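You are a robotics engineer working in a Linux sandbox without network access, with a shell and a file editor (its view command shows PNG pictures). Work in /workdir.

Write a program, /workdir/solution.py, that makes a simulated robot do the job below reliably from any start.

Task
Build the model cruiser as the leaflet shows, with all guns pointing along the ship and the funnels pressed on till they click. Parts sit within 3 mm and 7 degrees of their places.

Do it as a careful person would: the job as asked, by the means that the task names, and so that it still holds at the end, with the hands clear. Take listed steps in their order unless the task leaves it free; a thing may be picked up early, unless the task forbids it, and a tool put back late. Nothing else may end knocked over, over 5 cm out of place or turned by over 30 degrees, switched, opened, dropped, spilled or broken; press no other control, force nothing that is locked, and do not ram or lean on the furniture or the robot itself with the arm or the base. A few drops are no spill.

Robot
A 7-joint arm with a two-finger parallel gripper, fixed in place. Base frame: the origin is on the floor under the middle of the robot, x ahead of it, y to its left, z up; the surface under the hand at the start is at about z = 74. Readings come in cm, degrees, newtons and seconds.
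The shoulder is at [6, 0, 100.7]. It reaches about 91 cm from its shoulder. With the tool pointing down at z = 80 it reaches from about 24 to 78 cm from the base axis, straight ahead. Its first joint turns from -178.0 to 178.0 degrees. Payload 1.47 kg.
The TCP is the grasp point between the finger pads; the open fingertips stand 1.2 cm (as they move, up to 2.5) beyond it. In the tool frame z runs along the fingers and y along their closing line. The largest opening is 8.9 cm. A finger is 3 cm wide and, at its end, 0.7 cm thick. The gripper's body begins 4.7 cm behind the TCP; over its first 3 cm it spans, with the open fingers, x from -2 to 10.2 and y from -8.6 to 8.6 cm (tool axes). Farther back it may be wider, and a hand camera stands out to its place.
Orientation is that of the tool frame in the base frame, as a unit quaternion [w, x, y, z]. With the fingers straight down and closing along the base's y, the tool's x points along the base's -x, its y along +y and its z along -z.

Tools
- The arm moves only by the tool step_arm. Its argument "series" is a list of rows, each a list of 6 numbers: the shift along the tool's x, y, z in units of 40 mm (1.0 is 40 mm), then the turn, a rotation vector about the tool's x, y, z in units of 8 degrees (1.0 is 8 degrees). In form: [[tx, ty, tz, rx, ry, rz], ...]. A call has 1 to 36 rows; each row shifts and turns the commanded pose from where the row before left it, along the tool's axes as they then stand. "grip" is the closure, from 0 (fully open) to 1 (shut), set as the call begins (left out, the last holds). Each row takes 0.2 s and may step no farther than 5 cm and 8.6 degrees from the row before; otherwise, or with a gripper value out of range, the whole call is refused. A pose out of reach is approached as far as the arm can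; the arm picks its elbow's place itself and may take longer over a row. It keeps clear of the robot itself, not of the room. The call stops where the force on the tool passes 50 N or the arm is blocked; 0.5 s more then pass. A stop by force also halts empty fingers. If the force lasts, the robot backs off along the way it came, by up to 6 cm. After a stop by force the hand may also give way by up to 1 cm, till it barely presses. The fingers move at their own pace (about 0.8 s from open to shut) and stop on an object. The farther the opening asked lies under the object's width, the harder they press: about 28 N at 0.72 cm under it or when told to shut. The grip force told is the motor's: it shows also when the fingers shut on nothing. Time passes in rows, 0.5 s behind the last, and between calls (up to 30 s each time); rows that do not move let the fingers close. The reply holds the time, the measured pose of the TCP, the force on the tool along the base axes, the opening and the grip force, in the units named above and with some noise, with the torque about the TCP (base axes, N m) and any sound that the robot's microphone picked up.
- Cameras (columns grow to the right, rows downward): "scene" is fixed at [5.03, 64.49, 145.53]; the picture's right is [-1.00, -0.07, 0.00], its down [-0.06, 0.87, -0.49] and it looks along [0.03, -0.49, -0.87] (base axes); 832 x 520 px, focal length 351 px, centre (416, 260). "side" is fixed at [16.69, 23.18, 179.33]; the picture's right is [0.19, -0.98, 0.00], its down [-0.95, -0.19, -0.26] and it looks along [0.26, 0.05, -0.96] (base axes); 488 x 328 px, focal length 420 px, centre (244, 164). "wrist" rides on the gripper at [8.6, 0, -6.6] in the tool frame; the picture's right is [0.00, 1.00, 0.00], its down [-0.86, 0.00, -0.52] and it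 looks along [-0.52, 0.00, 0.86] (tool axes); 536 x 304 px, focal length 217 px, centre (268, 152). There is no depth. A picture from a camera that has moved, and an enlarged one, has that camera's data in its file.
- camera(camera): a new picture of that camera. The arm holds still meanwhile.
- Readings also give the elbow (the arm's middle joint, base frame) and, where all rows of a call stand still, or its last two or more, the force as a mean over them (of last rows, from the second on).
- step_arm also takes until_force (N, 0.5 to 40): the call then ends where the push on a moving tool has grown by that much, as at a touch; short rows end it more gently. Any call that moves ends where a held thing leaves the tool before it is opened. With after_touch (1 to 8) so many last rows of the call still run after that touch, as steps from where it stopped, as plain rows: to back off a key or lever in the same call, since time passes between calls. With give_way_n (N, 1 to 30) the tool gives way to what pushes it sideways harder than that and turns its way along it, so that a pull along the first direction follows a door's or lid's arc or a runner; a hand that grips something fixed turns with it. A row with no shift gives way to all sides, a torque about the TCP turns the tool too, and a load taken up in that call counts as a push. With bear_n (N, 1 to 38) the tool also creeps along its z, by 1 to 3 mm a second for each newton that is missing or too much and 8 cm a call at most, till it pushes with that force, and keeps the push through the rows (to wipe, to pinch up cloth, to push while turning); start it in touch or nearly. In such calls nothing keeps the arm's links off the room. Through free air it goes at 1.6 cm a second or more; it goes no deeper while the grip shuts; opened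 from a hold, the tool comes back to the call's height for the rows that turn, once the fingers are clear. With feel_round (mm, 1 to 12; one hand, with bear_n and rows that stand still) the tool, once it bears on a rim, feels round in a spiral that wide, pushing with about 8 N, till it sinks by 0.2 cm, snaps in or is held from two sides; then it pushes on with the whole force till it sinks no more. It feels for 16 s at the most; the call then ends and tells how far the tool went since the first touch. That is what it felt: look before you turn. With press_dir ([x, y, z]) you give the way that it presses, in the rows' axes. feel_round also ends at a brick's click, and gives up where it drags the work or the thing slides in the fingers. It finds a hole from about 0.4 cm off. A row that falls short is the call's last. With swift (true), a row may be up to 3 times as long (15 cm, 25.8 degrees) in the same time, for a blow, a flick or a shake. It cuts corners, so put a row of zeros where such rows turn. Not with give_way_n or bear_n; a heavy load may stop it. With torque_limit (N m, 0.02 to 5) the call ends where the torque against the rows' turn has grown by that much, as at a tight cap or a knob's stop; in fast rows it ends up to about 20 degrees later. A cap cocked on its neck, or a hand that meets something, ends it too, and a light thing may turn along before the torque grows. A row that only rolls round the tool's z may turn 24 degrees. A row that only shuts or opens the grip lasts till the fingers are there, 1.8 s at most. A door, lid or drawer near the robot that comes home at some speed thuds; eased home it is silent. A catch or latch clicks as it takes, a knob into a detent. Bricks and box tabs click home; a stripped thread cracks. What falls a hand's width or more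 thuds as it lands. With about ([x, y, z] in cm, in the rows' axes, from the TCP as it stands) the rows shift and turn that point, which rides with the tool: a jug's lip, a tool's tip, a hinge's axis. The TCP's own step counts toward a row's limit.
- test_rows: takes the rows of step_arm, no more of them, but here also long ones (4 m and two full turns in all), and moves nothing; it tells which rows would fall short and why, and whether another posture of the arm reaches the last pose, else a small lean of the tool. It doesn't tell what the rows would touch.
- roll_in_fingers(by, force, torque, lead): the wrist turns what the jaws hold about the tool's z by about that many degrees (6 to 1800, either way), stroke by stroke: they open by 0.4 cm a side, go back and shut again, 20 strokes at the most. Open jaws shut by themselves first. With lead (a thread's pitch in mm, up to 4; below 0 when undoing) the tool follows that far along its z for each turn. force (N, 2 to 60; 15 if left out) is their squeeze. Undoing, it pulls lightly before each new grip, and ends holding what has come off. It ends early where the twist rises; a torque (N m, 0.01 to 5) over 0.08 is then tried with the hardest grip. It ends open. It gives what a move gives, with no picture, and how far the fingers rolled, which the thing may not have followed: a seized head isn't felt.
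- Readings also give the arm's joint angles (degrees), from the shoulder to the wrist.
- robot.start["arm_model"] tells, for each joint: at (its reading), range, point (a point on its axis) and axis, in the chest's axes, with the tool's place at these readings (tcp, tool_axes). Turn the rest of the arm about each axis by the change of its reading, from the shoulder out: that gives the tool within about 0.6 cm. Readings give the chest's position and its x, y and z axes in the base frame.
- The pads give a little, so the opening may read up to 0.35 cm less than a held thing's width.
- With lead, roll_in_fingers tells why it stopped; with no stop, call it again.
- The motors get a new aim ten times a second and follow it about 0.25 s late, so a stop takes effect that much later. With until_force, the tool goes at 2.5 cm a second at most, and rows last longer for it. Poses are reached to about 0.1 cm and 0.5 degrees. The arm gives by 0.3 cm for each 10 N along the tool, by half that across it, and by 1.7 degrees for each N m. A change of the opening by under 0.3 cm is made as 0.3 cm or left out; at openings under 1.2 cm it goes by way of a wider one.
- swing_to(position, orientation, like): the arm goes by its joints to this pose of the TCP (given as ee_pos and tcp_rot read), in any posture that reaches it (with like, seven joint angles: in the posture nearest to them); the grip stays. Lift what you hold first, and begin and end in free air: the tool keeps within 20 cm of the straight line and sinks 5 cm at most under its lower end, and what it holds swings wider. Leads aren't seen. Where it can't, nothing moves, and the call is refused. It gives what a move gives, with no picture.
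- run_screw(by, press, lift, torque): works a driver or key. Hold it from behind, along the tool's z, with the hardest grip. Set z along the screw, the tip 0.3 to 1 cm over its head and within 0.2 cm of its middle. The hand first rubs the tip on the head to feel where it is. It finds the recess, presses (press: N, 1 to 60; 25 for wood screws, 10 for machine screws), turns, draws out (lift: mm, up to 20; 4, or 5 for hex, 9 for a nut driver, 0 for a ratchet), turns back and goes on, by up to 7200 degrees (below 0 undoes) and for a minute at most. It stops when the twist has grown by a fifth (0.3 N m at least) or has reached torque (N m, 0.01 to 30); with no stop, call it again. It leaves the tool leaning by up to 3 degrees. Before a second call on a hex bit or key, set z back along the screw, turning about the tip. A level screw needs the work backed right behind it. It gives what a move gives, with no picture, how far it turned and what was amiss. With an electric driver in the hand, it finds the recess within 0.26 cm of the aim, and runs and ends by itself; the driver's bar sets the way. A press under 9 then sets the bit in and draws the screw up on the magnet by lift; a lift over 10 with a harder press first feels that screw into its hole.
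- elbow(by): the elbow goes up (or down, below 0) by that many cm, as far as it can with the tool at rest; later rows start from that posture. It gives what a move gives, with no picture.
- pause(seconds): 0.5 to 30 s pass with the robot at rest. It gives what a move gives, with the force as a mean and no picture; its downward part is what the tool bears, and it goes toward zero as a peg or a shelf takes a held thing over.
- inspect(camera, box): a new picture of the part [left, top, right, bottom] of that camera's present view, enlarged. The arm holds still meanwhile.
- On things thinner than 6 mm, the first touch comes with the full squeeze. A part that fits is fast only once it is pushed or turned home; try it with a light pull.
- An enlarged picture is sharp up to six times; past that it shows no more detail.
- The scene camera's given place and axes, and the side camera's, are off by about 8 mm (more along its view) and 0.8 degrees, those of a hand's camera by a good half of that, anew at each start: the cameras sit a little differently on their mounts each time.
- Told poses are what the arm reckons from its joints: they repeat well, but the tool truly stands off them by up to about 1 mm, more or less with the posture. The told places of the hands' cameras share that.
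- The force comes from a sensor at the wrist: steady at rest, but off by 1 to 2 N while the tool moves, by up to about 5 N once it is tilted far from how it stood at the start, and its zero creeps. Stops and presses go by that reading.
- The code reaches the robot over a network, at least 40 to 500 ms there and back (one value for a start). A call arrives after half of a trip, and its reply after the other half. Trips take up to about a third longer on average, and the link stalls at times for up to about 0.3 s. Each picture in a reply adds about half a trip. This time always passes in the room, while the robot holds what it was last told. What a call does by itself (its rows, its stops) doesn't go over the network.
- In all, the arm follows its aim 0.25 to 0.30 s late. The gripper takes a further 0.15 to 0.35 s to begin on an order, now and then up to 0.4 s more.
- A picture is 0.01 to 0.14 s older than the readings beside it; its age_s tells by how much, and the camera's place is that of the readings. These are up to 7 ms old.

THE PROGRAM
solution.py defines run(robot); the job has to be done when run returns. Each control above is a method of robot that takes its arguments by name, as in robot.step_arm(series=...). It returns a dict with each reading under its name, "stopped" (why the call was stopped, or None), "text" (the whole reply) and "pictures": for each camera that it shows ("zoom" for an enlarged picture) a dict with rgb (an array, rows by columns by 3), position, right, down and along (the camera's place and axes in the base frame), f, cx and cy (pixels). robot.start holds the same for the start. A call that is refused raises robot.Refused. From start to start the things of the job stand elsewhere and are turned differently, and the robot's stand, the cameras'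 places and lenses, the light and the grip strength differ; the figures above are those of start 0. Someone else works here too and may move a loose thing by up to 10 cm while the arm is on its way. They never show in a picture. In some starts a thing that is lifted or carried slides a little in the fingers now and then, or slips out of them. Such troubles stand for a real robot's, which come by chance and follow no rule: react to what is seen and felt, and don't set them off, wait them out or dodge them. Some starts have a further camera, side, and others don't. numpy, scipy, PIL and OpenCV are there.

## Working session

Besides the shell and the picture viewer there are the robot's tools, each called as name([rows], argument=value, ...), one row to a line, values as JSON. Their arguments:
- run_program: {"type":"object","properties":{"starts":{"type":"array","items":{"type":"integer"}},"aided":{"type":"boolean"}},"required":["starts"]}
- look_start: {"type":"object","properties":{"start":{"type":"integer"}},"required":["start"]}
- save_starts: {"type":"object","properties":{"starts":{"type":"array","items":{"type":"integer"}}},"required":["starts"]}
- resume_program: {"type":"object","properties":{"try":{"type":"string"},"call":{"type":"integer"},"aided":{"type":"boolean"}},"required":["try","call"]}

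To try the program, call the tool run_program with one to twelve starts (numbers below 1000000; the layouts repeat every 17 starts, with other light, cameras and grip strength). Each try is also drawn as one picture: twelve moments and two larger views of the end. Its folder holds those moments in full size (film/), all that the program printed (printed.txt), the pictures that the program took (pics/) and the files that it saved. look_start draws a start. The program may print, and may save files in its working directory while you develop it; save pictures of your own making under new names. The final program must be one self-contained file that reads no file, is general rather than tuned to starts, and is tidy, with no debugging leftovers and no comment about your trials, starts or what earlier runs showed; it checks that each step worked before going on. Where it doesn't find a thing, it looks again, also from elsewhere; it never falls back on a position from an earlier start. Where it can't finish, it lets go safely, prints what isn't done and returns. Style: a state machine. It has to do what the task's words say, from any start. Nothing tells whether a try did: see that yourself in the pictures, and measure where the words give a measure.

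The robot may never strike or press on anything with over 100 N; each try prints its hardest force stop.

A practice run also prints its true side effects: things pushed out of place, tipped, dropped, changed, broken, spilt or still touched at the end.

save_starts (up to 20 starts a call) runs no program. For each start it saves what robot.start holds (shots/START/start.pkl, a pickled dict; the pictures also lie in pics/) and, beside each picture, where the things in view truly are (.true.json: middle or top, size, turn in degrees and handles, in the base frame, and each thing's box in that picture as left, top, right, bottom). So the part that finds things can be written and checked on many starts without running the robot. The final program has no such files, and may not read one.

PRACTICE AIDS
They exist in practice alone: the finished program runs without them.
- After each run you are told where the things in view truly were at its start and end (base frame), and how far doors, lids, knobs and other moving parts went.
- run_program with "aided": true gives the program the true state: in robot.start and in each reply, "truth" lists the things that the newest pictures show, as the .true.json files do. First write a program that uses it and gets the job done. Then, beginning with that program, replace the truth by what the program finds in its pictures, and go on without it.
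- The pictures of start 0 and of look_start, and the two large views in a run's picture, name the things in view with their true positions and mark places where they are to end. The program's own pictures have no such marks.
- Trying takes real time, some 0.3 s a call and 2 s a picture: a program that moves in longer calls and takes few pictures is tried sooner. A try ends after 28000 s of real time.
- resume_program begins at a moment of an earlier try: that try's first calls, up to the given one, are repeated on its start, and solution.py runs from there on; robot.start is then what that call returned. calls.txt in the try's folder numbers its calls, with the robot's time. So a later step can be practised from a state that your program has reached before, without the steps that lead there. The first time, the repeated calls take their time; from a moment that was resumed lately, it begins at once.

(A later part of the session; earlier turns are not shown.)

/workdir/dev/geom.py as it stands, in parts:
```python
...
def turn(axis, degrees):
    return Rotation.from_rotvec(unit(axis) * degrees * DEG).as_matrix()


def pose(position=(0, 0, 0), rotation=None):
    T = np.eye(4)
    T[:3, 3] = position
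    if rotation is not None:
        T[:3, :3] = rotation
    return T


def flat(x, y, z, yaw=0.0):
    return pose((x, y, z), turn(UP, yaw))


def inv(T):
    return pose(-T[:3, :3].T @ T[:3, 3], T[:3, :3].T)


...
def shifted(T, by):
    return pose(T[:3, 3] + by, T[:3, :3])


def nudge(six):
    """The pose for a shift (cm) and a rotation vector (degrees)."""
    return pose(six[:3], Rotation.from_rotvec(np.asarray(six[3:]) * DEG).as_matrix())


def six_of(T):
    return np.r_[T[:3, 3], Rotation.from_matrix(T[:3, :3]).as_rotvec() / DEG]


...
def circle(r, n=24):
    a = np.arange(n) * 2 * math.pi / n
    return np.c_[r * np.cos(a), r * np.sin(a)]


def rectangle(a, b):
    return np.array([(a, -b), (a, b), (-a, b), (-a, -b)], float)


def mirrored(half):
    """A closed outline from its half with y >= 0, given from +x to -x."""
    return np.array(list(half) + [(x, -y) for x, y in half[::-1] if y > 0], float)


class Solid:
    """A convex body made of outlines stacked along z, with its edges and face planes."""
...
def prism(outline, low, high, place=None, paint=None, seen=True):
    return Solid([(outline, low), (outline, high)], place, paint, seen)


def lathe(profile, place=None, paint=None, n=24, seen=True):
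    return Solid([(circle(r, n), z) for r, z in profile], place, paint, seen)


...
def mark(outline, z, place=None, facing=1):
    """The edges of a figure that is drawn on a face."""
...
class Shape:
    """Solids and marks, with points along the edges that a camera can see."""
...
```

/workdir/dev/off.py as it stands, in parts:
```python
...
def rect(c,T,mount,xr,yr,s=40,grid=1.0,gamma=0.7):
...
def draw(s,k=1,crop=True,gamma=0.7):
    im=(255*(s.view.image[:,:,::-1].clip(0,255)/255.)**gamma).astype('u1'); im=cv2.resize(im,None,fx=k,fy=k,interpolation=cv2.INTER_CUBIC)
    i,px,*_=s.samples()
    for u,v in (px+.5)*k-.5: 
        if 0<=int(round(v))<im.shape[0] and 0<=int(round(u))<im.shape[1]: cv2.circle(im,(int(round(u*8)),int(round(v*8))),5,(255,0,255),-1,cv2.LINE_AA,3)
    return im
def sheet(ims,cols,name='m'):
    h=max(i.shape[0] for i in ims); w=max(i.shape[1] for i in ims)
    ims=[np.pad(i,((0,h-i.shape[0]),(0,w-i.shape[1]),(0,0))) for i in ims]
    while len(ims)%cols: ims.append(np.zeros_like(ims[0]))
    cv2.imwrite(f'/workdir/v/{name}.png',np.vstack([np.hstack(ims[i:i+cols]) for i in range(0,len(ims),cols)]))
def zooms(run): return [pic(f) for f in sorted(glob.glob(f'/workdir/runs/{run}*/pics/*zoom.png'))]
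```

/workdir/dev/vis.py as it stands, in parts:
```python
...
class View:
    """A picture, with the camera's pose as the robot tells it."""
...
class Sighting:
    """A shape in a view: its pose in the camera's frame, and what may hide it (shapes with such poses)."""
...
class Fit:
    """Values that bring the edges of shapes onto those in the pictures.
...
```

```bash
cd /workdir
cat > /tmp/t.py <<'EOF'
exec(open('/workdir/dev/off.py').read())
C=zooms('008')[:20]+zooms('005')[:13]; V=[View(c) for c in C]
d0=dict(pr=.25,ph1=.45,pr2=.12,ph=.7,xa=-8,xb=8,y=3.3,xm0=-7.03,xm1=8.53,ry=3.4,rx=0,rl=.95,rw=.22,rh1=.3,rh=.5,rl2=.83,rw2=.1,dr=1.7,dh=.45,d0=-17.6,d1=17.6,s0=-13.1,s1=13.1,sr=.75,sh=1.7,br=.39,dph=.7)
cnt=[None]
def hull(d):
    peg=lambda x,y,z,h=d['ph']: lathe([(d['pr'],0),(d['pr'],h-d['ph']+d['ph1']),(d['pr2'],h)],pose((x,y,z)),n=12)
    S=[peg(x,y,0) for x in (d['xa'],d['xb']) for y in (-d['y'],d['y'])]+[peg(d['xm0'],0,0),peg(d['xm1'],0,0)]
    S+=[Solid([(rectangle(d['rl'],d['rw']),0),(rectangle(d['rl'],d['rw']),d['rh1']),(rectangle(d['rl2'],d['rw2']),d['rh'])],pose((d['rx'],y,0))) for y in (-d['ry'],d['ry'])]
    M=[]
    for x in (d['d0'],d['d1']): S+=[lathe([(d['dr'],0),(d['dr'],d['dh'])],pose((x,0,0)),n=48),peg(x,0,d['dh'],d['dph'])]
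    for x in (d['s0'],d['s1']): S+=[lathe([(d['sr'],0),(d['sr'],d['sh'])],pose((x,0,0)),n=32)]; M+=[mark(circle(d['br']),d['sh'],pose((x,0,0)))]
    s=Shape(S,M,counts=cnt[0]); cnt[0]=s.counts; return s
H=flat(47.35,46.65,81.05,-45.3); M0=nudge([0.142,0.171,0.133,-0.232,0.401,-0.09]); keys=list(d0)
sh0=hull(d0); cache={}
def model(p):
    k=tuple(p[12:12+len(keys)])
    if k not in cache: cache[k]=hull({n:d0[n]+v for n,v in zip(keys,k)})
    M=M0@nudge(p[:6]); T=H@nudge(p[6:12]); e=p[12+len(keys):].reshape(-1,3)
    return [Sighting(v,cache[k],inv(shifted(v.told,e[i])@M)@T) for i,v in enumerate(V)]
sp=[.5]*6+[.5,.5,.5,.001,.001,1]+[.1]*len(keys)+[0.04]*(3*len(V))
F=Fit(model,sp,[.4,.2,.1,.08])
p=F.values
print('mount',six_of(M0@nudge(p[:6])),F.error[:6]); print('hull',six_of(H@nudge(p[6:12])),F.match)
print({n:round(float(d0[n]+v),3) for n,v in zip(keys,p[12:])})
e=p[12+len(keys):].reshape(-1,3); print(np.hstack([e[:5],e[5:10],e[10:15],e[15:20]]).round(3)); print(e[20:].mean(0),e[20:].std(0))
S=model(p); sheet([draw(S[i],1.5) for i in (0,2,15,17)],2)
pickle.dump((M0@nudge(p[:6]),H@nudge(p[6:12]),e),open('/tmp/cal0.pkl','wb'))
EOF
time python3 /tmp/t.py
```

```text
mount [ 0.151  0.079  0.315 -0.08   0.392 -0.13 ] [0.016 0.025 0.03  0.035 0.04  0.028]
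hull [ 47.319  46.667  81.016   0.     -0.    -45.346] 0.8969540653938785
{'pr': 0.242, 'ph1': 0.403, 'pr2': 0.126, 'ph': 0.592, 'xa': -8.008, 'xb': 8.008, 'y': 3.304, 'xm0': -7.007, 'xm1': 8.509, 'ry': 3.397, 'rx': -0.003, 'rl': 0.893, 'rw': 0.211, 'rh1': 0.279, 'rh': 0.307, 'rl2': 0.9, 'rw2': 0.09, 'dr': 1.603, 'dh': 0.394, 'd0': -17.616, 'd1': 17.616, 's0': -13.114, 's1': 13.112, 'sr': 0.698, 'sh': 1.595, 'br': 0.364, 'dph': 0.598}
[[ 0.001 -0.008 -0.005  0.002 -0.003  0.011  0.046 -0.028 -0.031  0.001  0.012 -0.012]
 [-0.005  0.005 -0.006  0.003 -0.001 -0.014  0.023  0.021  0.002 -0.023  0.008 -0.031]
 [-0.018  0.001  0.005 -0.009  0.    -0.002 -0.01  -0.013  0.002 -0.023  0.017 -0.021]
 [ 0.014  0.004  0.007  0.004  0.001 -0.01   0.021 -0.018  0.003 -0.012  0.015 -0.014]
 [ 0.01  -0.012  0.003  0.016 -0.019 -0.02  -0.008  0.034  0.015  0.01   0.005  0.003]]
[-0.003 -0.002  0.009] [0.016 0.022 0.011]
real	0m5.278s
user	0m4.952s
sys	0m0.520s
```

View /workdir/v/m.png

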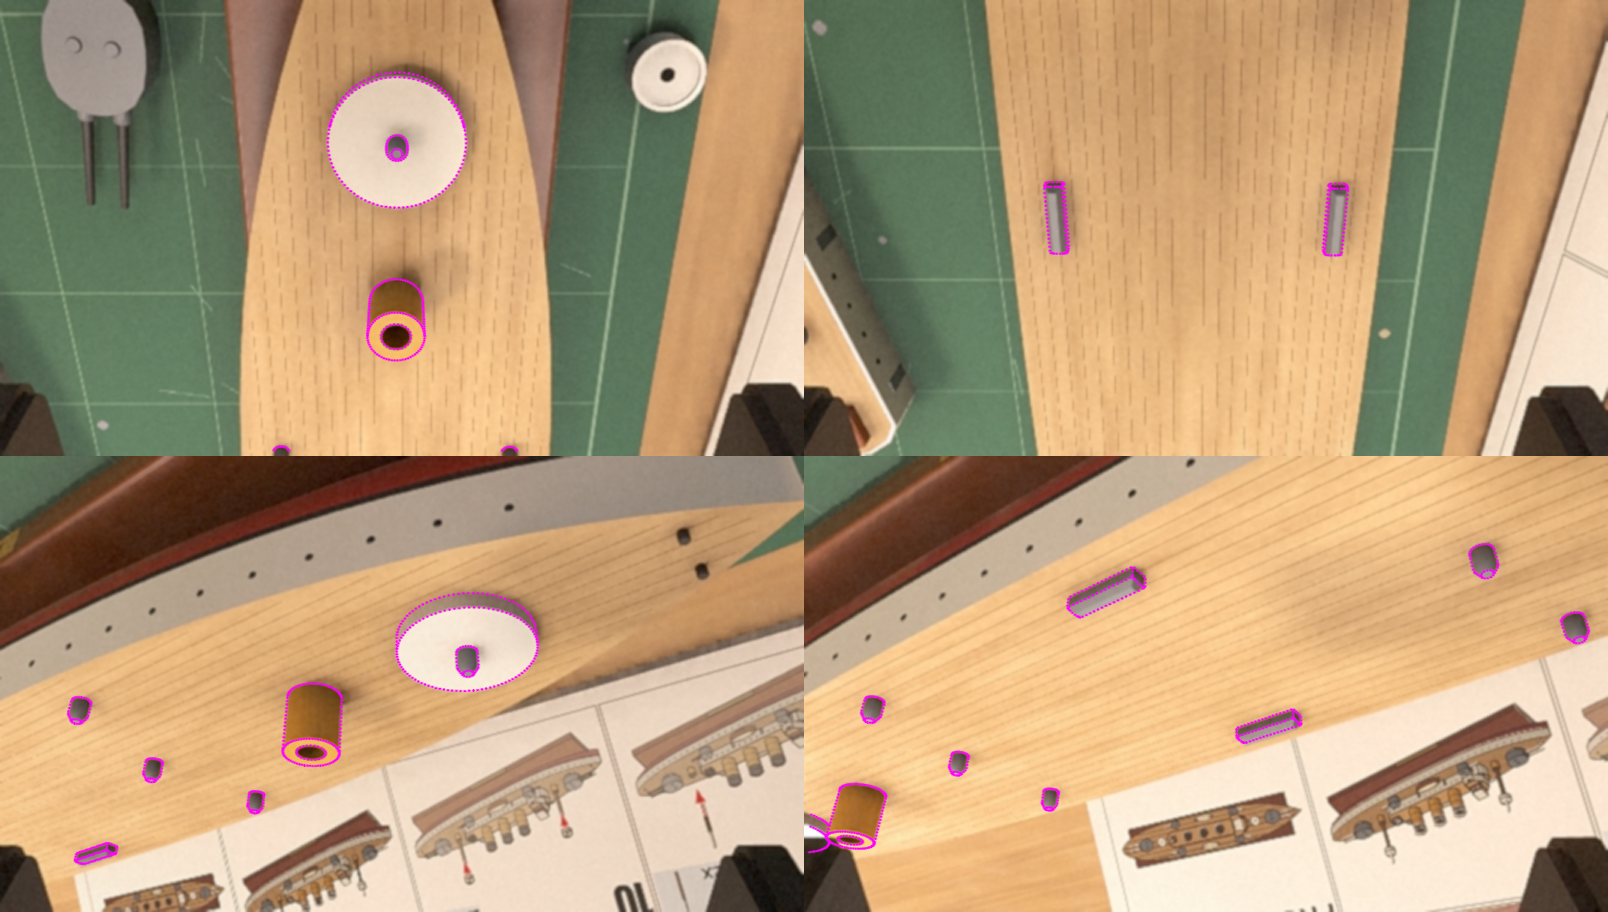

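```bash
cd /workdir; cp /tmp/cal0.pkl dev/
cat > /tmp/t.py <<'EOF'
exec(open('/workdir/dev/off.py').read())
M,H,e=pickle.load(open('dev/cal0.pkl','rb')); C=zooms('008')
def P(x,y,a,off=0): return flat(x+off*np.cos(a*DEG),y+off*np.sin(a*DEG),74.016,a)
parts={'small':(P(32.9,24.4,-87,1.05),1.4),'wheel':(P(24.3,35,135),1.7),'boat':(P(15.1,45.4,131),1.3),'funnel':(P(39.9,17,0),1.1),'twin':(P(29.1,52.1,128,1.6),1.6),'bridge':(P(19.7,61,-136),1.6)}
ims=[]
for k,(n,(T,h)) in enumerate(parts.items()):
    if n in('wheel',): continue
    xr={'small':(-3.4,1.6),'twin':(-5.5,2.2),'bridge':(-2.1,2.1)}.get(n,(-3,3)); yr=(-2.8,2.8) if n in('bridge','funnel') else (-1.8,1.8)
    ims.append([rect(C[20+3*k+j],T@pose((0,0,h)),M,xr,yr,64,0.5) for j in (0,2)])
top=np.hstack([i[0] for i in ims if i[0].shape[0]<300]); mid=np.hstack([i[1] for i in ims if i[0].shape[0]<300]); bot=np.hstack([j for i in ims if i[0].shape[0]>300 for j in i])
sheet([top,mid],1,'a'); a=cv2.imread('v/a.png'); w=max(a.shape[1],bot.shape[1])
cv2.imwrite('v/m.png',np.vstack([np.pad(i,((0,0),(0,w-i.shape[1]),(0,0))) for i in (a,bot)]))
g=lambda c:(255*(c['rgb'][:,:,::-1]/255.)**.7).astype('u1')
sheet([g(C[i])[:,90:450] for i in (22,28,34,37)]+[g(C[25])[:,90:450],cv2.resize(g(C[48])[60:460,180:650],(360,304)),cv2.resize(g(C[50])[60:460,180:650],(360,304)),g(C[41])[:,90:450]],4,'m2')
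EOF
time python3 /tmp/t.py
```

```text
real	0m1.113s
user	0m1.080s
sys	0m0.136s
```

View /workdir/v/m.png

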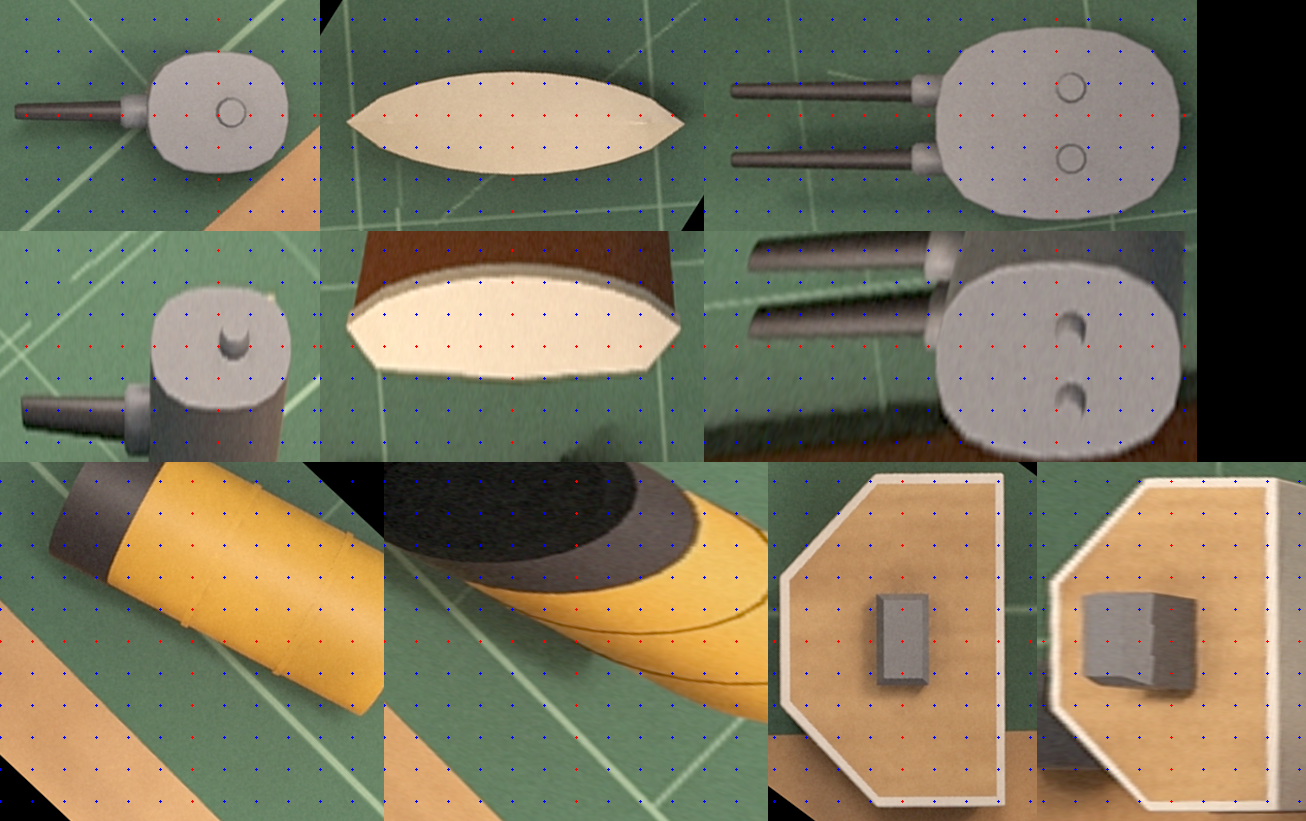

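View /workdir/v/m2.png

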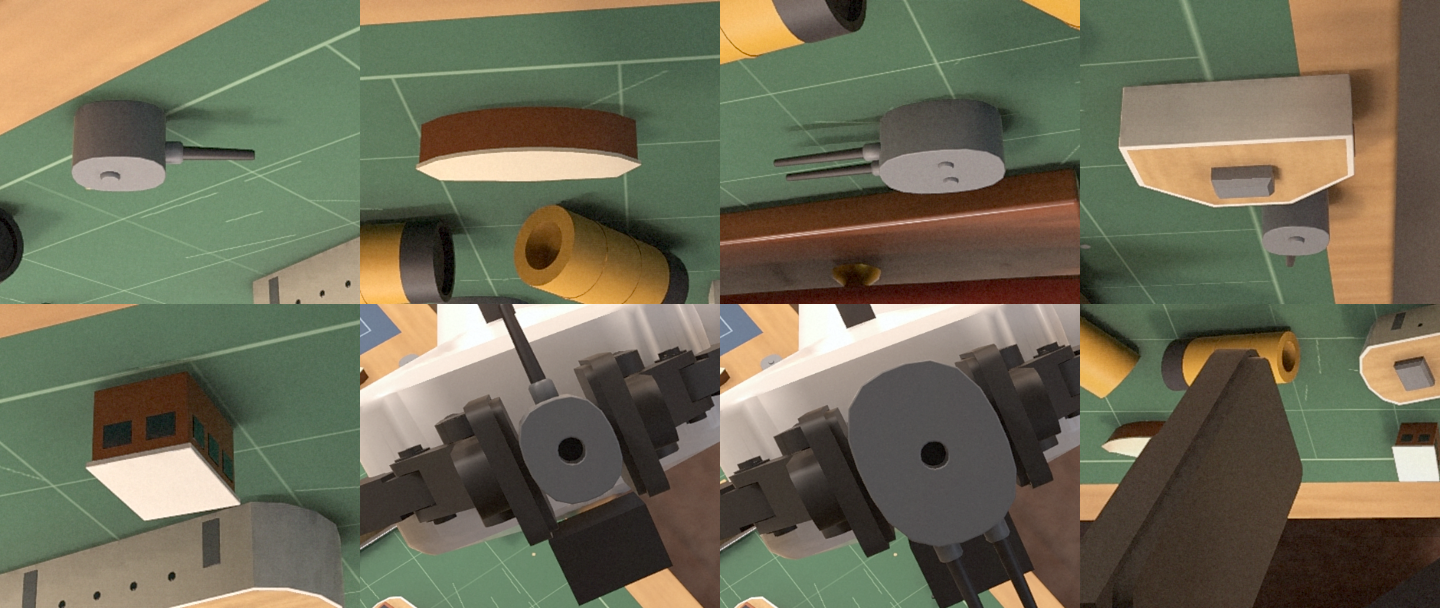

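```bash
cd /workdir; cat > /tmp/t.py <<'EOF'
exec(open('/workdir/dev/off.py').read())
M,H,e=pickle.load(open('dev/cal0.pkl','rb')); C8=zooms('008'); C4=zooms('004')[6:]; C5=zooms('005'); C7=zooms('007')
def P(x,y,a,off=0): return flat(x+off*np.cos(a*DEG),y+off*np.sin(a*DEG),74.016,a)
def oval(a,b,n):
    t=np.arange(16)*np.pi/8; return np.c_[a*np.sign(np.cos(t))*abs(np.cos(t))**(2/n),b*np.sign(np.sin(t))*abs(np.sin(t))**(2/n)].round(7)
def turret(d,ys):
    S=[prism(oval(d['a'],d['b'],d['n']),0,d['h'])]
    for y in ys:
        g=pose((0,y*d.get('gy',0),d['gz']),turn((0,1,0),-90+d['el']))
        S+=[lathe([(d['r0'],d['a']-.1),(d['r1'],d['l1'])],g,n=12),lathe([(d['r2'],d['l1']),(d['r3'],d['l'])],g,n=12),lathe([(d['cr'],d['h']),(d['cr'],d['h']+d['ch'])],pose((d['cx'],y*d.get('gy',0),0)),n=12)]
    return S,[]
def lens(d,k=1): return mirrored([(d['l'],0),(d['x1'],d['y1']),(d['x2'],d['y2']),(d['x3'],d['y3']),(0,d['w']),(-d['x3'],d['y3']),(-d['x2'],d['y2']),(-d['x1'],d['y1']),(-d['l'],0)])
def boat(d):
    o=lens(d); return [prism(o*(d['kx'],d['ky']),0,d['h']),Solid([(o,d['h']),(o,d['h2']),(o*(d['tx'],.06),d['h3'])])],[]
def stud(a,b,z,h1,h,c,x=0): return Solid([(rectangle(a,b),z),(rectangle(a,b),z+h1),(rectangle(a-c,b-c),z+h)],pose((x,0,0)))
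def bridge(d):
    o=mirrored([(d['xb'],d['w']),(d['xc'],d['w']),(d['xf'],d['wf'])]); i=mirrored([(d['xb']-d['t'],d['w']-d['t']),(d['xc']+.42*d['t'],d['w']-d['t']),(d['xf']+d['t'],d['wf']-.42*d['t'])])
    return [prism(o,0,d['h']),stud(d['sa'],d['sb'],d['h'],d['s1'],d['s2'],d['sc'])],[mark(i,d['h'])]
def wheel(d): return [prism(rectangle(d['a'],d['b']),0,d['h']),prism(rectangle(d['ra'],d['rb']),d['h'],d['h2'])],[]
def tub(d): return [lathe([(d['r0'],0),(d['r'],d['h0']),(d['r'],d['h'])])],[mark(circle(d['ri']),d['h']),mark(circle(d['rh']),d['hf'])]
def funnel(d):
    g=pose((0,0,d['zc']),turn((0,1,0),90))@pose((0,0,-2.5))
    return [lathe([(d['r'],0),(d['r'],d['hb'])],g,n=32),lathe([(d['r2'],d['hb']),(d['r2'],d['h'])],g,n=32)],[mark(circle(d['rb']),0,g,-1),mark(circle(d['ri']),d['h'],g)]
def deck(d):
    a,b=d['xa'],d['xb']; o=mirrored([(b,d['y0']),(b-d['e1'],d['y1']),(b-d['e2'],d['w']),(a+d['e2'],d['w']),(a+d['e1'],d['y1']),(a,d['y0'])])
    S=[prism(o,0,d['h']),stud(d['sa'],d['sb'],d['h'],d['s1'],d['s2'],d['sc'],d['sx']),prism(rectangle(d['ka'],d['kb']),d['h'],d['h']+d['kh'],pose((d['kx'],0,0)))]
    S+=[lathe([(d['fr'],0),(d['fr'],d['f1']),(d['fr2'],d['f2'])],pose((d[k],0,d['h']))) for k in ('fa','fb','fc')]
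    return S,[]
jobs={'small':(lambda d:turret(d,[0]),dict(a=1.1,b=.95,n=2.6,h=1.4,gz=.9,el=0,r0=.26,r1=.23,l1=1.5,r2=.17,r3=.12,l=3.2,cr=.2,ch=.1,cx=.2),P(32.9,24.45,-87,1.05),C8[20:23]+C4[0::7]),
'twin':(lambda d:turret(d,[-1,1]),dict(a=1.9,b=1.5,n=2.6,h=1.6,gz=1.0,gy=.55,el=0,r0=.26,r1=.23,l1=2.3,r2=.17,r3=.12,l=5.2,cr=.2,ch=.1,cx=.2),P(29.17,52.15,128,1.6),C8[32:35]+C4[1::7]),
'boat':(boat,dict(l=2.63,x1=2.1,y1=.39,x2=1.4,y2=.62,x3=.7,y3=.76,w=.8,kx=.98,ky=.97,h=1.15,h2=1.25,h3=1.5,tx=.8),P(15.18,45.5,131),C8[26:29]+C4[2::7]),
'bridge':(bridge,dict(xb=1.6,w=2.6,xc=-.4,xf=-1.9,wf=1.0,t=.13,h=1.6,sa=.4,sb=.7,s1=.35,s2=.5,sc=.1),P(19.7,61,-136,.15),C8[35:38]+C4[3::7]),
'wheel':(wheel,dict(a=1.0,b=1.3,h=1.6,ra=1.06,rb=1.36,h2=1.7),P(24.35,35.05,135),C8[23:26]+C4[4::7]),
'tub':(tub,dict(r0=.75,r=1.08,h0=.3,h=1.3,ri=.95,rh=.24,hf=1.1),P(66.3,12.1,41),C4[5::7]+C8[39:41]),
'funnel':(funnel,dict(zc=1.13,r=1.1,hb=4.0,r2=1.13,h=5.0,rb=.72,ri=.95),P(40.45,18.2,152),C8[29:32]+C5[22:25]),
'deck':(deck,dict(xa=-11.15,xb=11.15,y0=.45,y1=1.2,e1=.35,e2=1.0,w=1.95,h=2.2,sa=.7,sb=.8,s1=.25,s2=.4,sc=.1,sx=-8.6,ka=.8,kb=.9,kh=.45,kx=9.6,fr=.7,f1=.45,f2=.6,fr2=.56,fa=-3.5,fb=1.0,fc=5.5),P(37.45,35.05,-31),C5[13:19])}
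ims=[]
for name in sys.argv[1:]:
    build,d0,T0,C=jobs[name]; V=[View(c) for c in C]; keys=list(d0); cnt=Shape(*build(d0)).counts; cache={}
    def model(p):
        k=tuple(p[4:4+len(keys)])
        if k not in cache: cache[k]=Shape(*build({n:d0[n]+v for n,v in zip(keys,k)}),counts=cnt)
        T=T0@flat(*p[:4]); e=p[4+len(keys):].reshape(-1,3)
        return [Sighting(v,cache[k],inv(shifted(v.told,e[i])@M)@T) for i,v in enumerate(V)]
    F0=Fit(model,[.3,.3,.03,3]+[.002]*len(keys)+[.002]*(3*len(V)),[.5,.3,.2])
    F=Fit(model,[.3,.3,.03,3]+[{'n':.5,'el':3,'xa':.02}.get(k,.12) for k in keys]+[.02]*(3*len(V)),[.25,.15,.1,.06,.06],F0.values); p=F.values
    print(name,six_of(T0@flat(*p[:4])),round(F.match,2),{n:round(float(d0[n]+v),3) for n,v in zip(keys,p[4:])})
    S=model(p); ims+=[draw(S[i])[:,68:468] for i in (0,2)]
sheet(ims,4)
EOF
cp /tmp/t.py dev/measure_parts.py; time python3 /tmp/t.py small twin boat bridge wheel tub funnel deck
```

```text
small [ 32.982  23.342  73.931   0.      0.    -87.554] 0.82 {'a': 1.103, 'b': 0.954, 'n': 2.517, 'h': 1.477, 'gz': 0.979, 'el': 0.847, 'r0': 0.283, 'r1': 0.155, 'l1': 1.505, 'r2': 0.14, 'r3': -0.004, 'l': 3.219, 'cr': 0.245, 'ch': 0.018, 'cx': 0.202}
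twin [ 28.17   53.433  73.989   0.      0.    128.157] 0.86 {'a': 1.911, 'b': 1.508, 'n': 2.5, 'h': 1.683, 'gz': 0.966, 'gy': 0.549, 'el': 1.672, 'r0': 0.29, 'r1': 0.237, 'l1': 2.303, 'r2': 0.184, 'r3': 0.129, 'l': 5.188, 'cr': 0.244, 'ch': 0.016, 'cx': 0.199}
boat [ 15.155  45.467  73.977   0.      0.    130.7  ] 0.94 {'l': 2.671, 'x1': 2.122, 'y1': 0.407, 'x2': 1.466, 'y2': 0.633, 'x3': 0.713, 'y3': 0.772, 'w': 0.812, 'kx': 0.975, 'ky': 0.994, 'h': 1.161, 'h2': 1.164, 'h3': 1.492, 'tx': 0.763}
bridge [  19.686   60.974   74.008   -0.      -0.    -135.708] 0.94 {'xb': 1.599, 'w': 2.598, 'xc': -0.399, 'xf': -1.9, 'wf': 1.0, 't': 0.001, 'h': 1.574, 'sa': 0.399, 'sb': 0.698, 's1': 0.335, 's2': 0.346, 'sc': -0.007}
wheel [ 24.405  35.069  74.062   0.      0.    134.932] 0.86 {'a': 1.078, 'b': 1.38, 'h': 1.544, 'ra': 1.08, 'rb': 1.381, 'h2': 1.543}
tub [66.359 12.139 73.987  0.     0.    40.198] 0.66 {'r0': 0.75, 'r': 1.002, 'h0': 0.042, 'h': 1.054, 'ri': 0.999, 'rh': 0.235, 'hf': 1.148}
funnel [ 40.628  18.166  74.016   0.      0.    152.142] 0.78 {'zc': 1.131, 'r': 1.21, 'hb': 4.175, 'r2': 1.236, 'h': 5.188, 'rb': 0.855, 'ri': 1.248}
deck [ 37.529  35.016  73.963   0.      0.    -31.509] 0.95 {'xa': -11.153, 'xb': 11.194, 'y0': 0.513, 'y1': 1.392, 'e1': 0.348, 'e2': 0.987, 'w': 1.934, 'h': 2.186, 'sa': 0.677, 'sb': 0.779, 's1': 0.25, 's2': 0.372, 'sc': -0.056, 'sx': -8.631, 'ka': 0.761, 'kb': 0.893, 'kh': 0.561, 'kx': 9.666, 'fr': 0.692, 'f1': 0.438, 'f2': 0.604, 'fr2': 0.581, 'fa': -3.488, 'fb': 1.02, 'fc': 5.528}
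real	0m4.849s
user	0m7.185s
sys	0m0.287s
```

View /workdir/v/m.png

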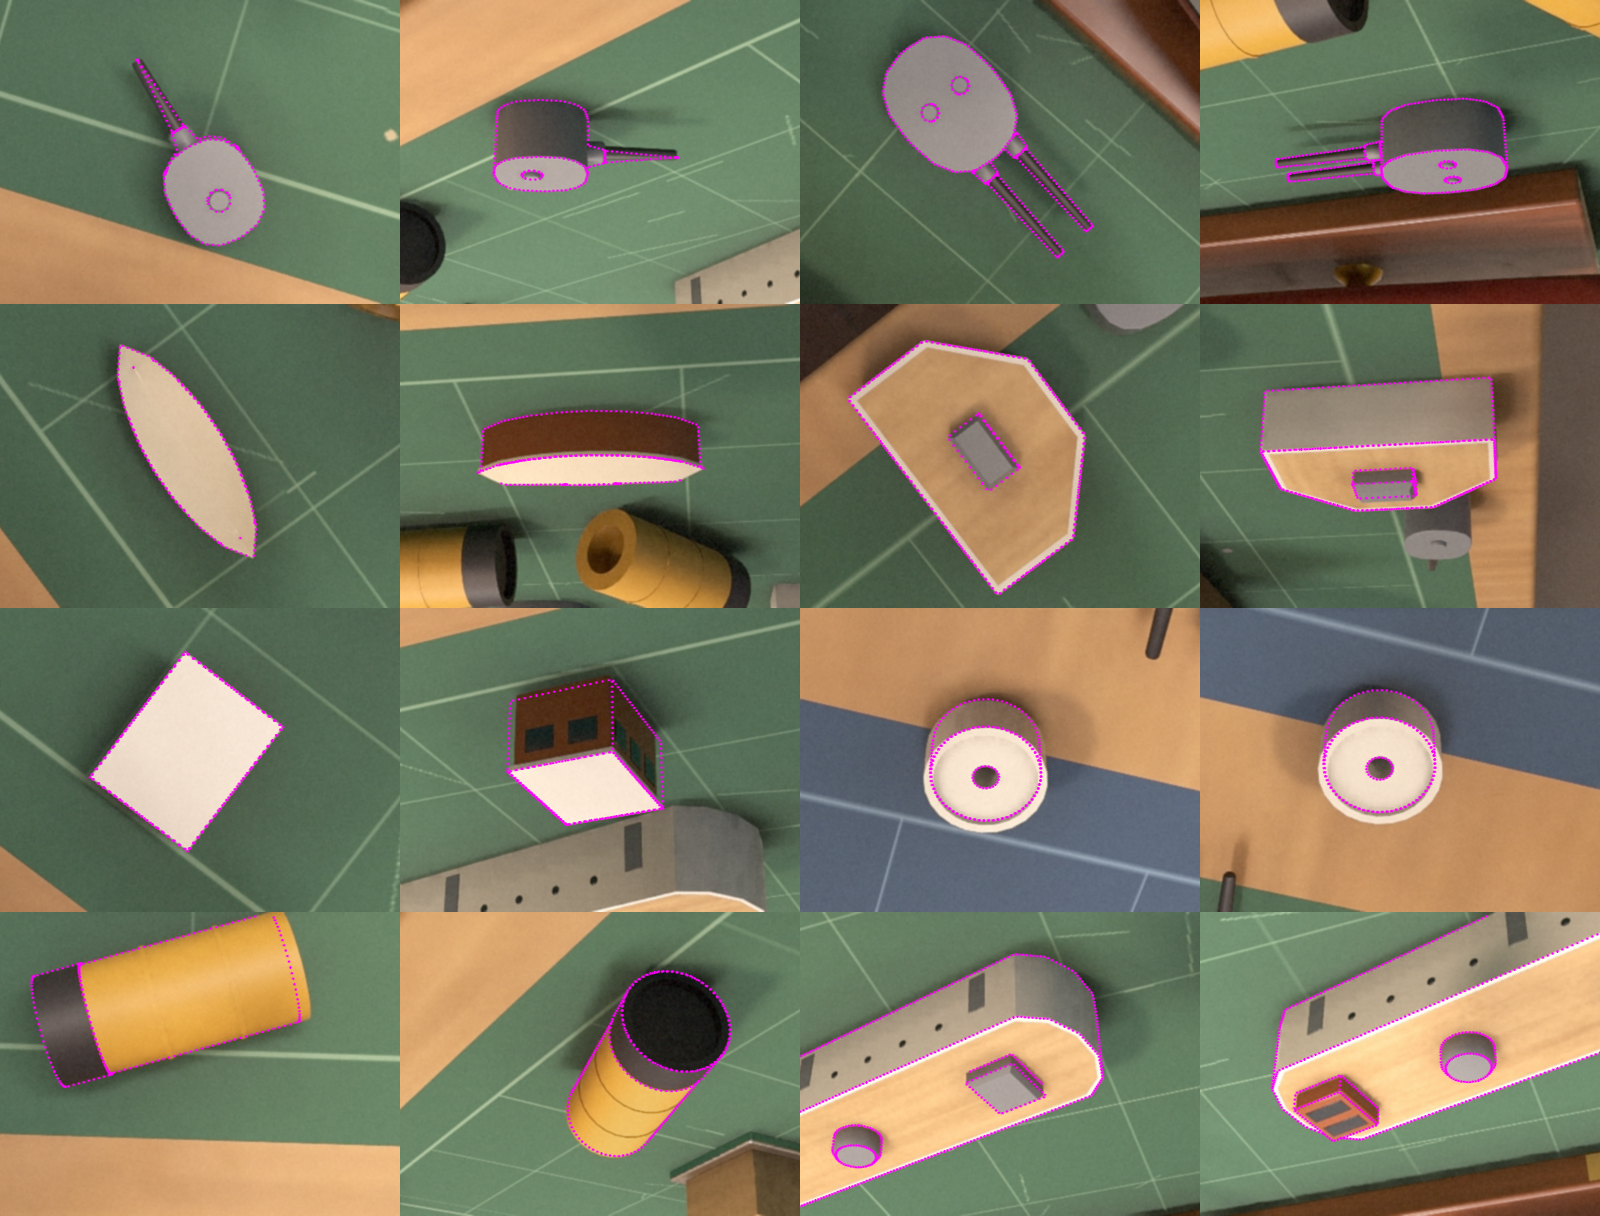

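```bash
cd /workdir; python3 - <<'EOF'
s=open('dev/measure_parts.py').read()
s=s.replace("[.5,.3,.2])","[.5,.3,.15,.08,.05])").replace("[.25,.15,.1,.06,.06],F0","[.06,.05,.04,.04,.04,.04],F0")
s=s.replace("dict(zc=1.13,r=1.1,hb=4.0,r2=1.13,h=5.0,rb=.72,ri=.95),P(40.45,18.2,152)","dict(zc=1.23,r=1.2,hb=4.45,r2=1.23,h=5.5,rb=.75,ri=1.05),P(40.85,18.05,152)")
s=s.replace("n=2.6,h=1.4,gz=.9,el=0","n=2.5,h=1.4,gz=.85,el=2").replace("P(32.9,24.45,-87,1.05)","P(32.98,23.34,-87.5)").replace("n=2.6,h=1.6,gz=1.0,gy=.55,el=0","n=2.5,h=1.6,gz=.9,gy=.55,el=2").replace("P(66.3,12.1,41)","P(66.37,12.14,41)")
s=s.replace("dict(r0=.75,r=1.08,h0=.3,h=1.3,ri=.95,rh=.24,hf=1.1)","dict(r0=.75,r=1.08,h0=.25,h=1.3,ri=.96,rh=.235,hf=1.12)").replace("[.3,.3,.03,3]","[.3,.3,.015,3]")
s=s.replace("sheet(ims,4)","sheet(ims[::2][:1]+ims[8:14:1]+ims[7:8],4)")
open('dev/measure_parts.py','w').write(s)
EOF
python3 dev/measure_parts.py small twin boat bridge wheel tub funnel deck
cat > /tmp/t.py <<'EOF'
exec(open('/workdir/dev/off.py').read())
M,H,e=pickle.load(open('dev/cal0.pkl','rb')); C8=zooms('008'); C5=zooms('005'); C7=zooms('007')
T=H@pose((0,0,0))
# deck outline
xs=np.array([-24.5,-24,-23,-22,-21,-20,-18,-16,-14,-12,-10,-8,-6,-4,0,4,6,8,10,12,14,16,18,20,21,22,23,24,24.5])
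y0=np.interp(xs,[-25.1,-22,-18.7,-15,-11,-6,0,6,11,15,19,22,24,25],[0,1.5,2.7,3.7,4.3,4.65,4.7,4.65,4.45,4,3.3,2.2,1.2,0])
V=[View(c) for c in C8[:15]+C5[:7]]; cnt=[None]
def model(p):
    s=Shape([box((-1,-1,-3),(1,1,-2))],[mark(mirrored([(24.9+p[0],0)]+list(zip(xs,y0+p[2:]))[::-1]+[(-25.1+p[1],0)]),0)],0.3,cnt[0]); cnt[0]=s.counts
    return [Sighting(v,s,inv(v.told@M)@H) for v in V]
F=Fit(model,[.3]*(len(xs)+2),[.5,.3,.2,.1,.06]); print(F.match,24.9+F.values[0],-25.1+F.values[1],[(float(x),round(float(y),2)) for x,y in zip(xs,y0+F.values[2:])])
# pockets: homography from the outline corners seen from below
g=lambda c:(255*(c['rgb'][:,:,::-1]/255.)**.7).astype('u1')
S=[c for c in C7 if c['rgb'].shape[0]==520]
ims=[g(S[6])[:,116:716],g(S[12])[:,116:716]]
m=rect(C5[19],flat(52.55,22.0,74.016,46)@pose(rotation=turn((1,0,0),90)),M,(-5.5,5.5),(-.2,12.8),40,.5)
sheet(ims+[m],3,'m2')
EOF
python3 /tmp/t.py
```

```text
small [ 32.979  23.346  73.97    0.      0.    -86.904] 0.83 {'a': 1.103, 'b': 0.954, 'n': 2.517, 'h': 1.463, 'gz': 0.845, 'el': 2.241, 'r0': 0.299, 'r1': 0.24, 'l1': 1.507, 'r2': 0.178, 'r3': 0.126, 'l': 3.202, 'cr': 0.211, 'ch': 0.158, 'cx': 0.173}
twin [ 28.17   53.433  74.001   0.      0.    128.147] 0.85 {'a': 1.91, 'b': 1.508, 'n': 2.498, 'h': 1.674, 'gz': 0.961, 'gy': 0.549, 'el': 1.687, 'r0': 0.291, 'r1': 0.237, 'l1': 2.302, 'r2': 0.184, 'r3': 0.129, 'l': 5.186, 'cr': 0.21, 'ch': 0.162, 'cx': 0.221}
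boat [ 15.154  45.467  73.996   0.      0.    130.703] 0.94 {'l': 2.66, 'x1': 2.122, 'y1': 0.409, 'x2': 1.457, 'y2': 0.636, 'x3': 0.712, 'y3': 0.771, 'w': 0.81, 'kx': 0.98, 'ky': 0.998, 'h': 1.153, 'h2': 1.156, 'h3': 1.485, 'tx': 0.766}
bridge [  19.686   60.977   74.012   -0.      -0.    -135.703] 0.94 {'xb': 1.604, 'w': 2.592, 'xc': -0.41, 'xf': -1.894, 'wf': 1.0, 't': 0.138, 'h': 1.58, 'sa': 0.399, 'sb': 0.7, 's1': 0.349, 's2': 0.509, 'sc': 0.105}
wheel [ 24.398  35.075  73.973   0.      0.    134.897] 0.66 {'a': 0.996, 'b': 1.299, 'h': 1.701, 'ra': 1.076, 'rb': 1.376, 'h2': 1.695}
tub [66.314 12.154 73.997  0.     0.    41.163] 0.7 {'r0': 1.037, 'r': 1.109, 'h0': 0.148, 'h': 1.145, 'ri': 0.948, 'rh': 0.235, 'hf': 1.12}
funnel [ 40.842  18.054  74.014   0.      0.    152.163] 0.88 {'zc': 1.125, 'r': 1.207, 'hb': 4.409, 'r2': 1.24, 'h': 5.419, 'rb': 0.731, 'ri': 1.042}
deck [ 37.53   35.012  73.984   0.      0.    -31.502] 0.94 {'xa': -11.153, 'xb': 11.18, 'y0': 0.611, 'y1': 1.165, 'e1': 0.405, 'e2': 0.972, 'w': 1.933, 'h': 2.183, 'sa': 0.702, 'sb': 0.8, 's1': 0.348, 's2': 0.505, 'sc': 0.107, 'sx': -8.601, 'ka': 0.76, 'kb': 0.894, 'kh': 0.563, 'kx': 9.654, 'fr': 0.692, 'f1': 0.435, 'f2': 0.603, 'fr2': 0.58, 'fa': -3.493, 'fb': 1.014, 'fc': 5.52}
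0.914339064176922 25.11406432286529 -25.11274734663959 [(-24.5, 0.32), (-24.0, 0.62), (-23.0, 1.13), (-22.0, 1.58), (-21.0, 1.99), (-20.0, 2.36), (-18.0, 2.98), (-16.0, 3.47), (-14.0, 3.85), (-12.0, 4.14), (-10.0, 4.33), (-8.0, 4.47), (-6.0, 4.55), (-4.0, 4.6), (0.0, 4.62), (4.0, 4.61), (6.0, 4.58), (8.0, 4.53), (10.0, 4.45), (12.0, 4.33), (14.0, 4.15), (16.0, 3.91), (18.0, 3.58), (20.0, 3.13), (21.0, 2.82), (22.0, 2.47), (23.0, 2.02), (24.0, 1.43), (24.5, 1.02)]
```

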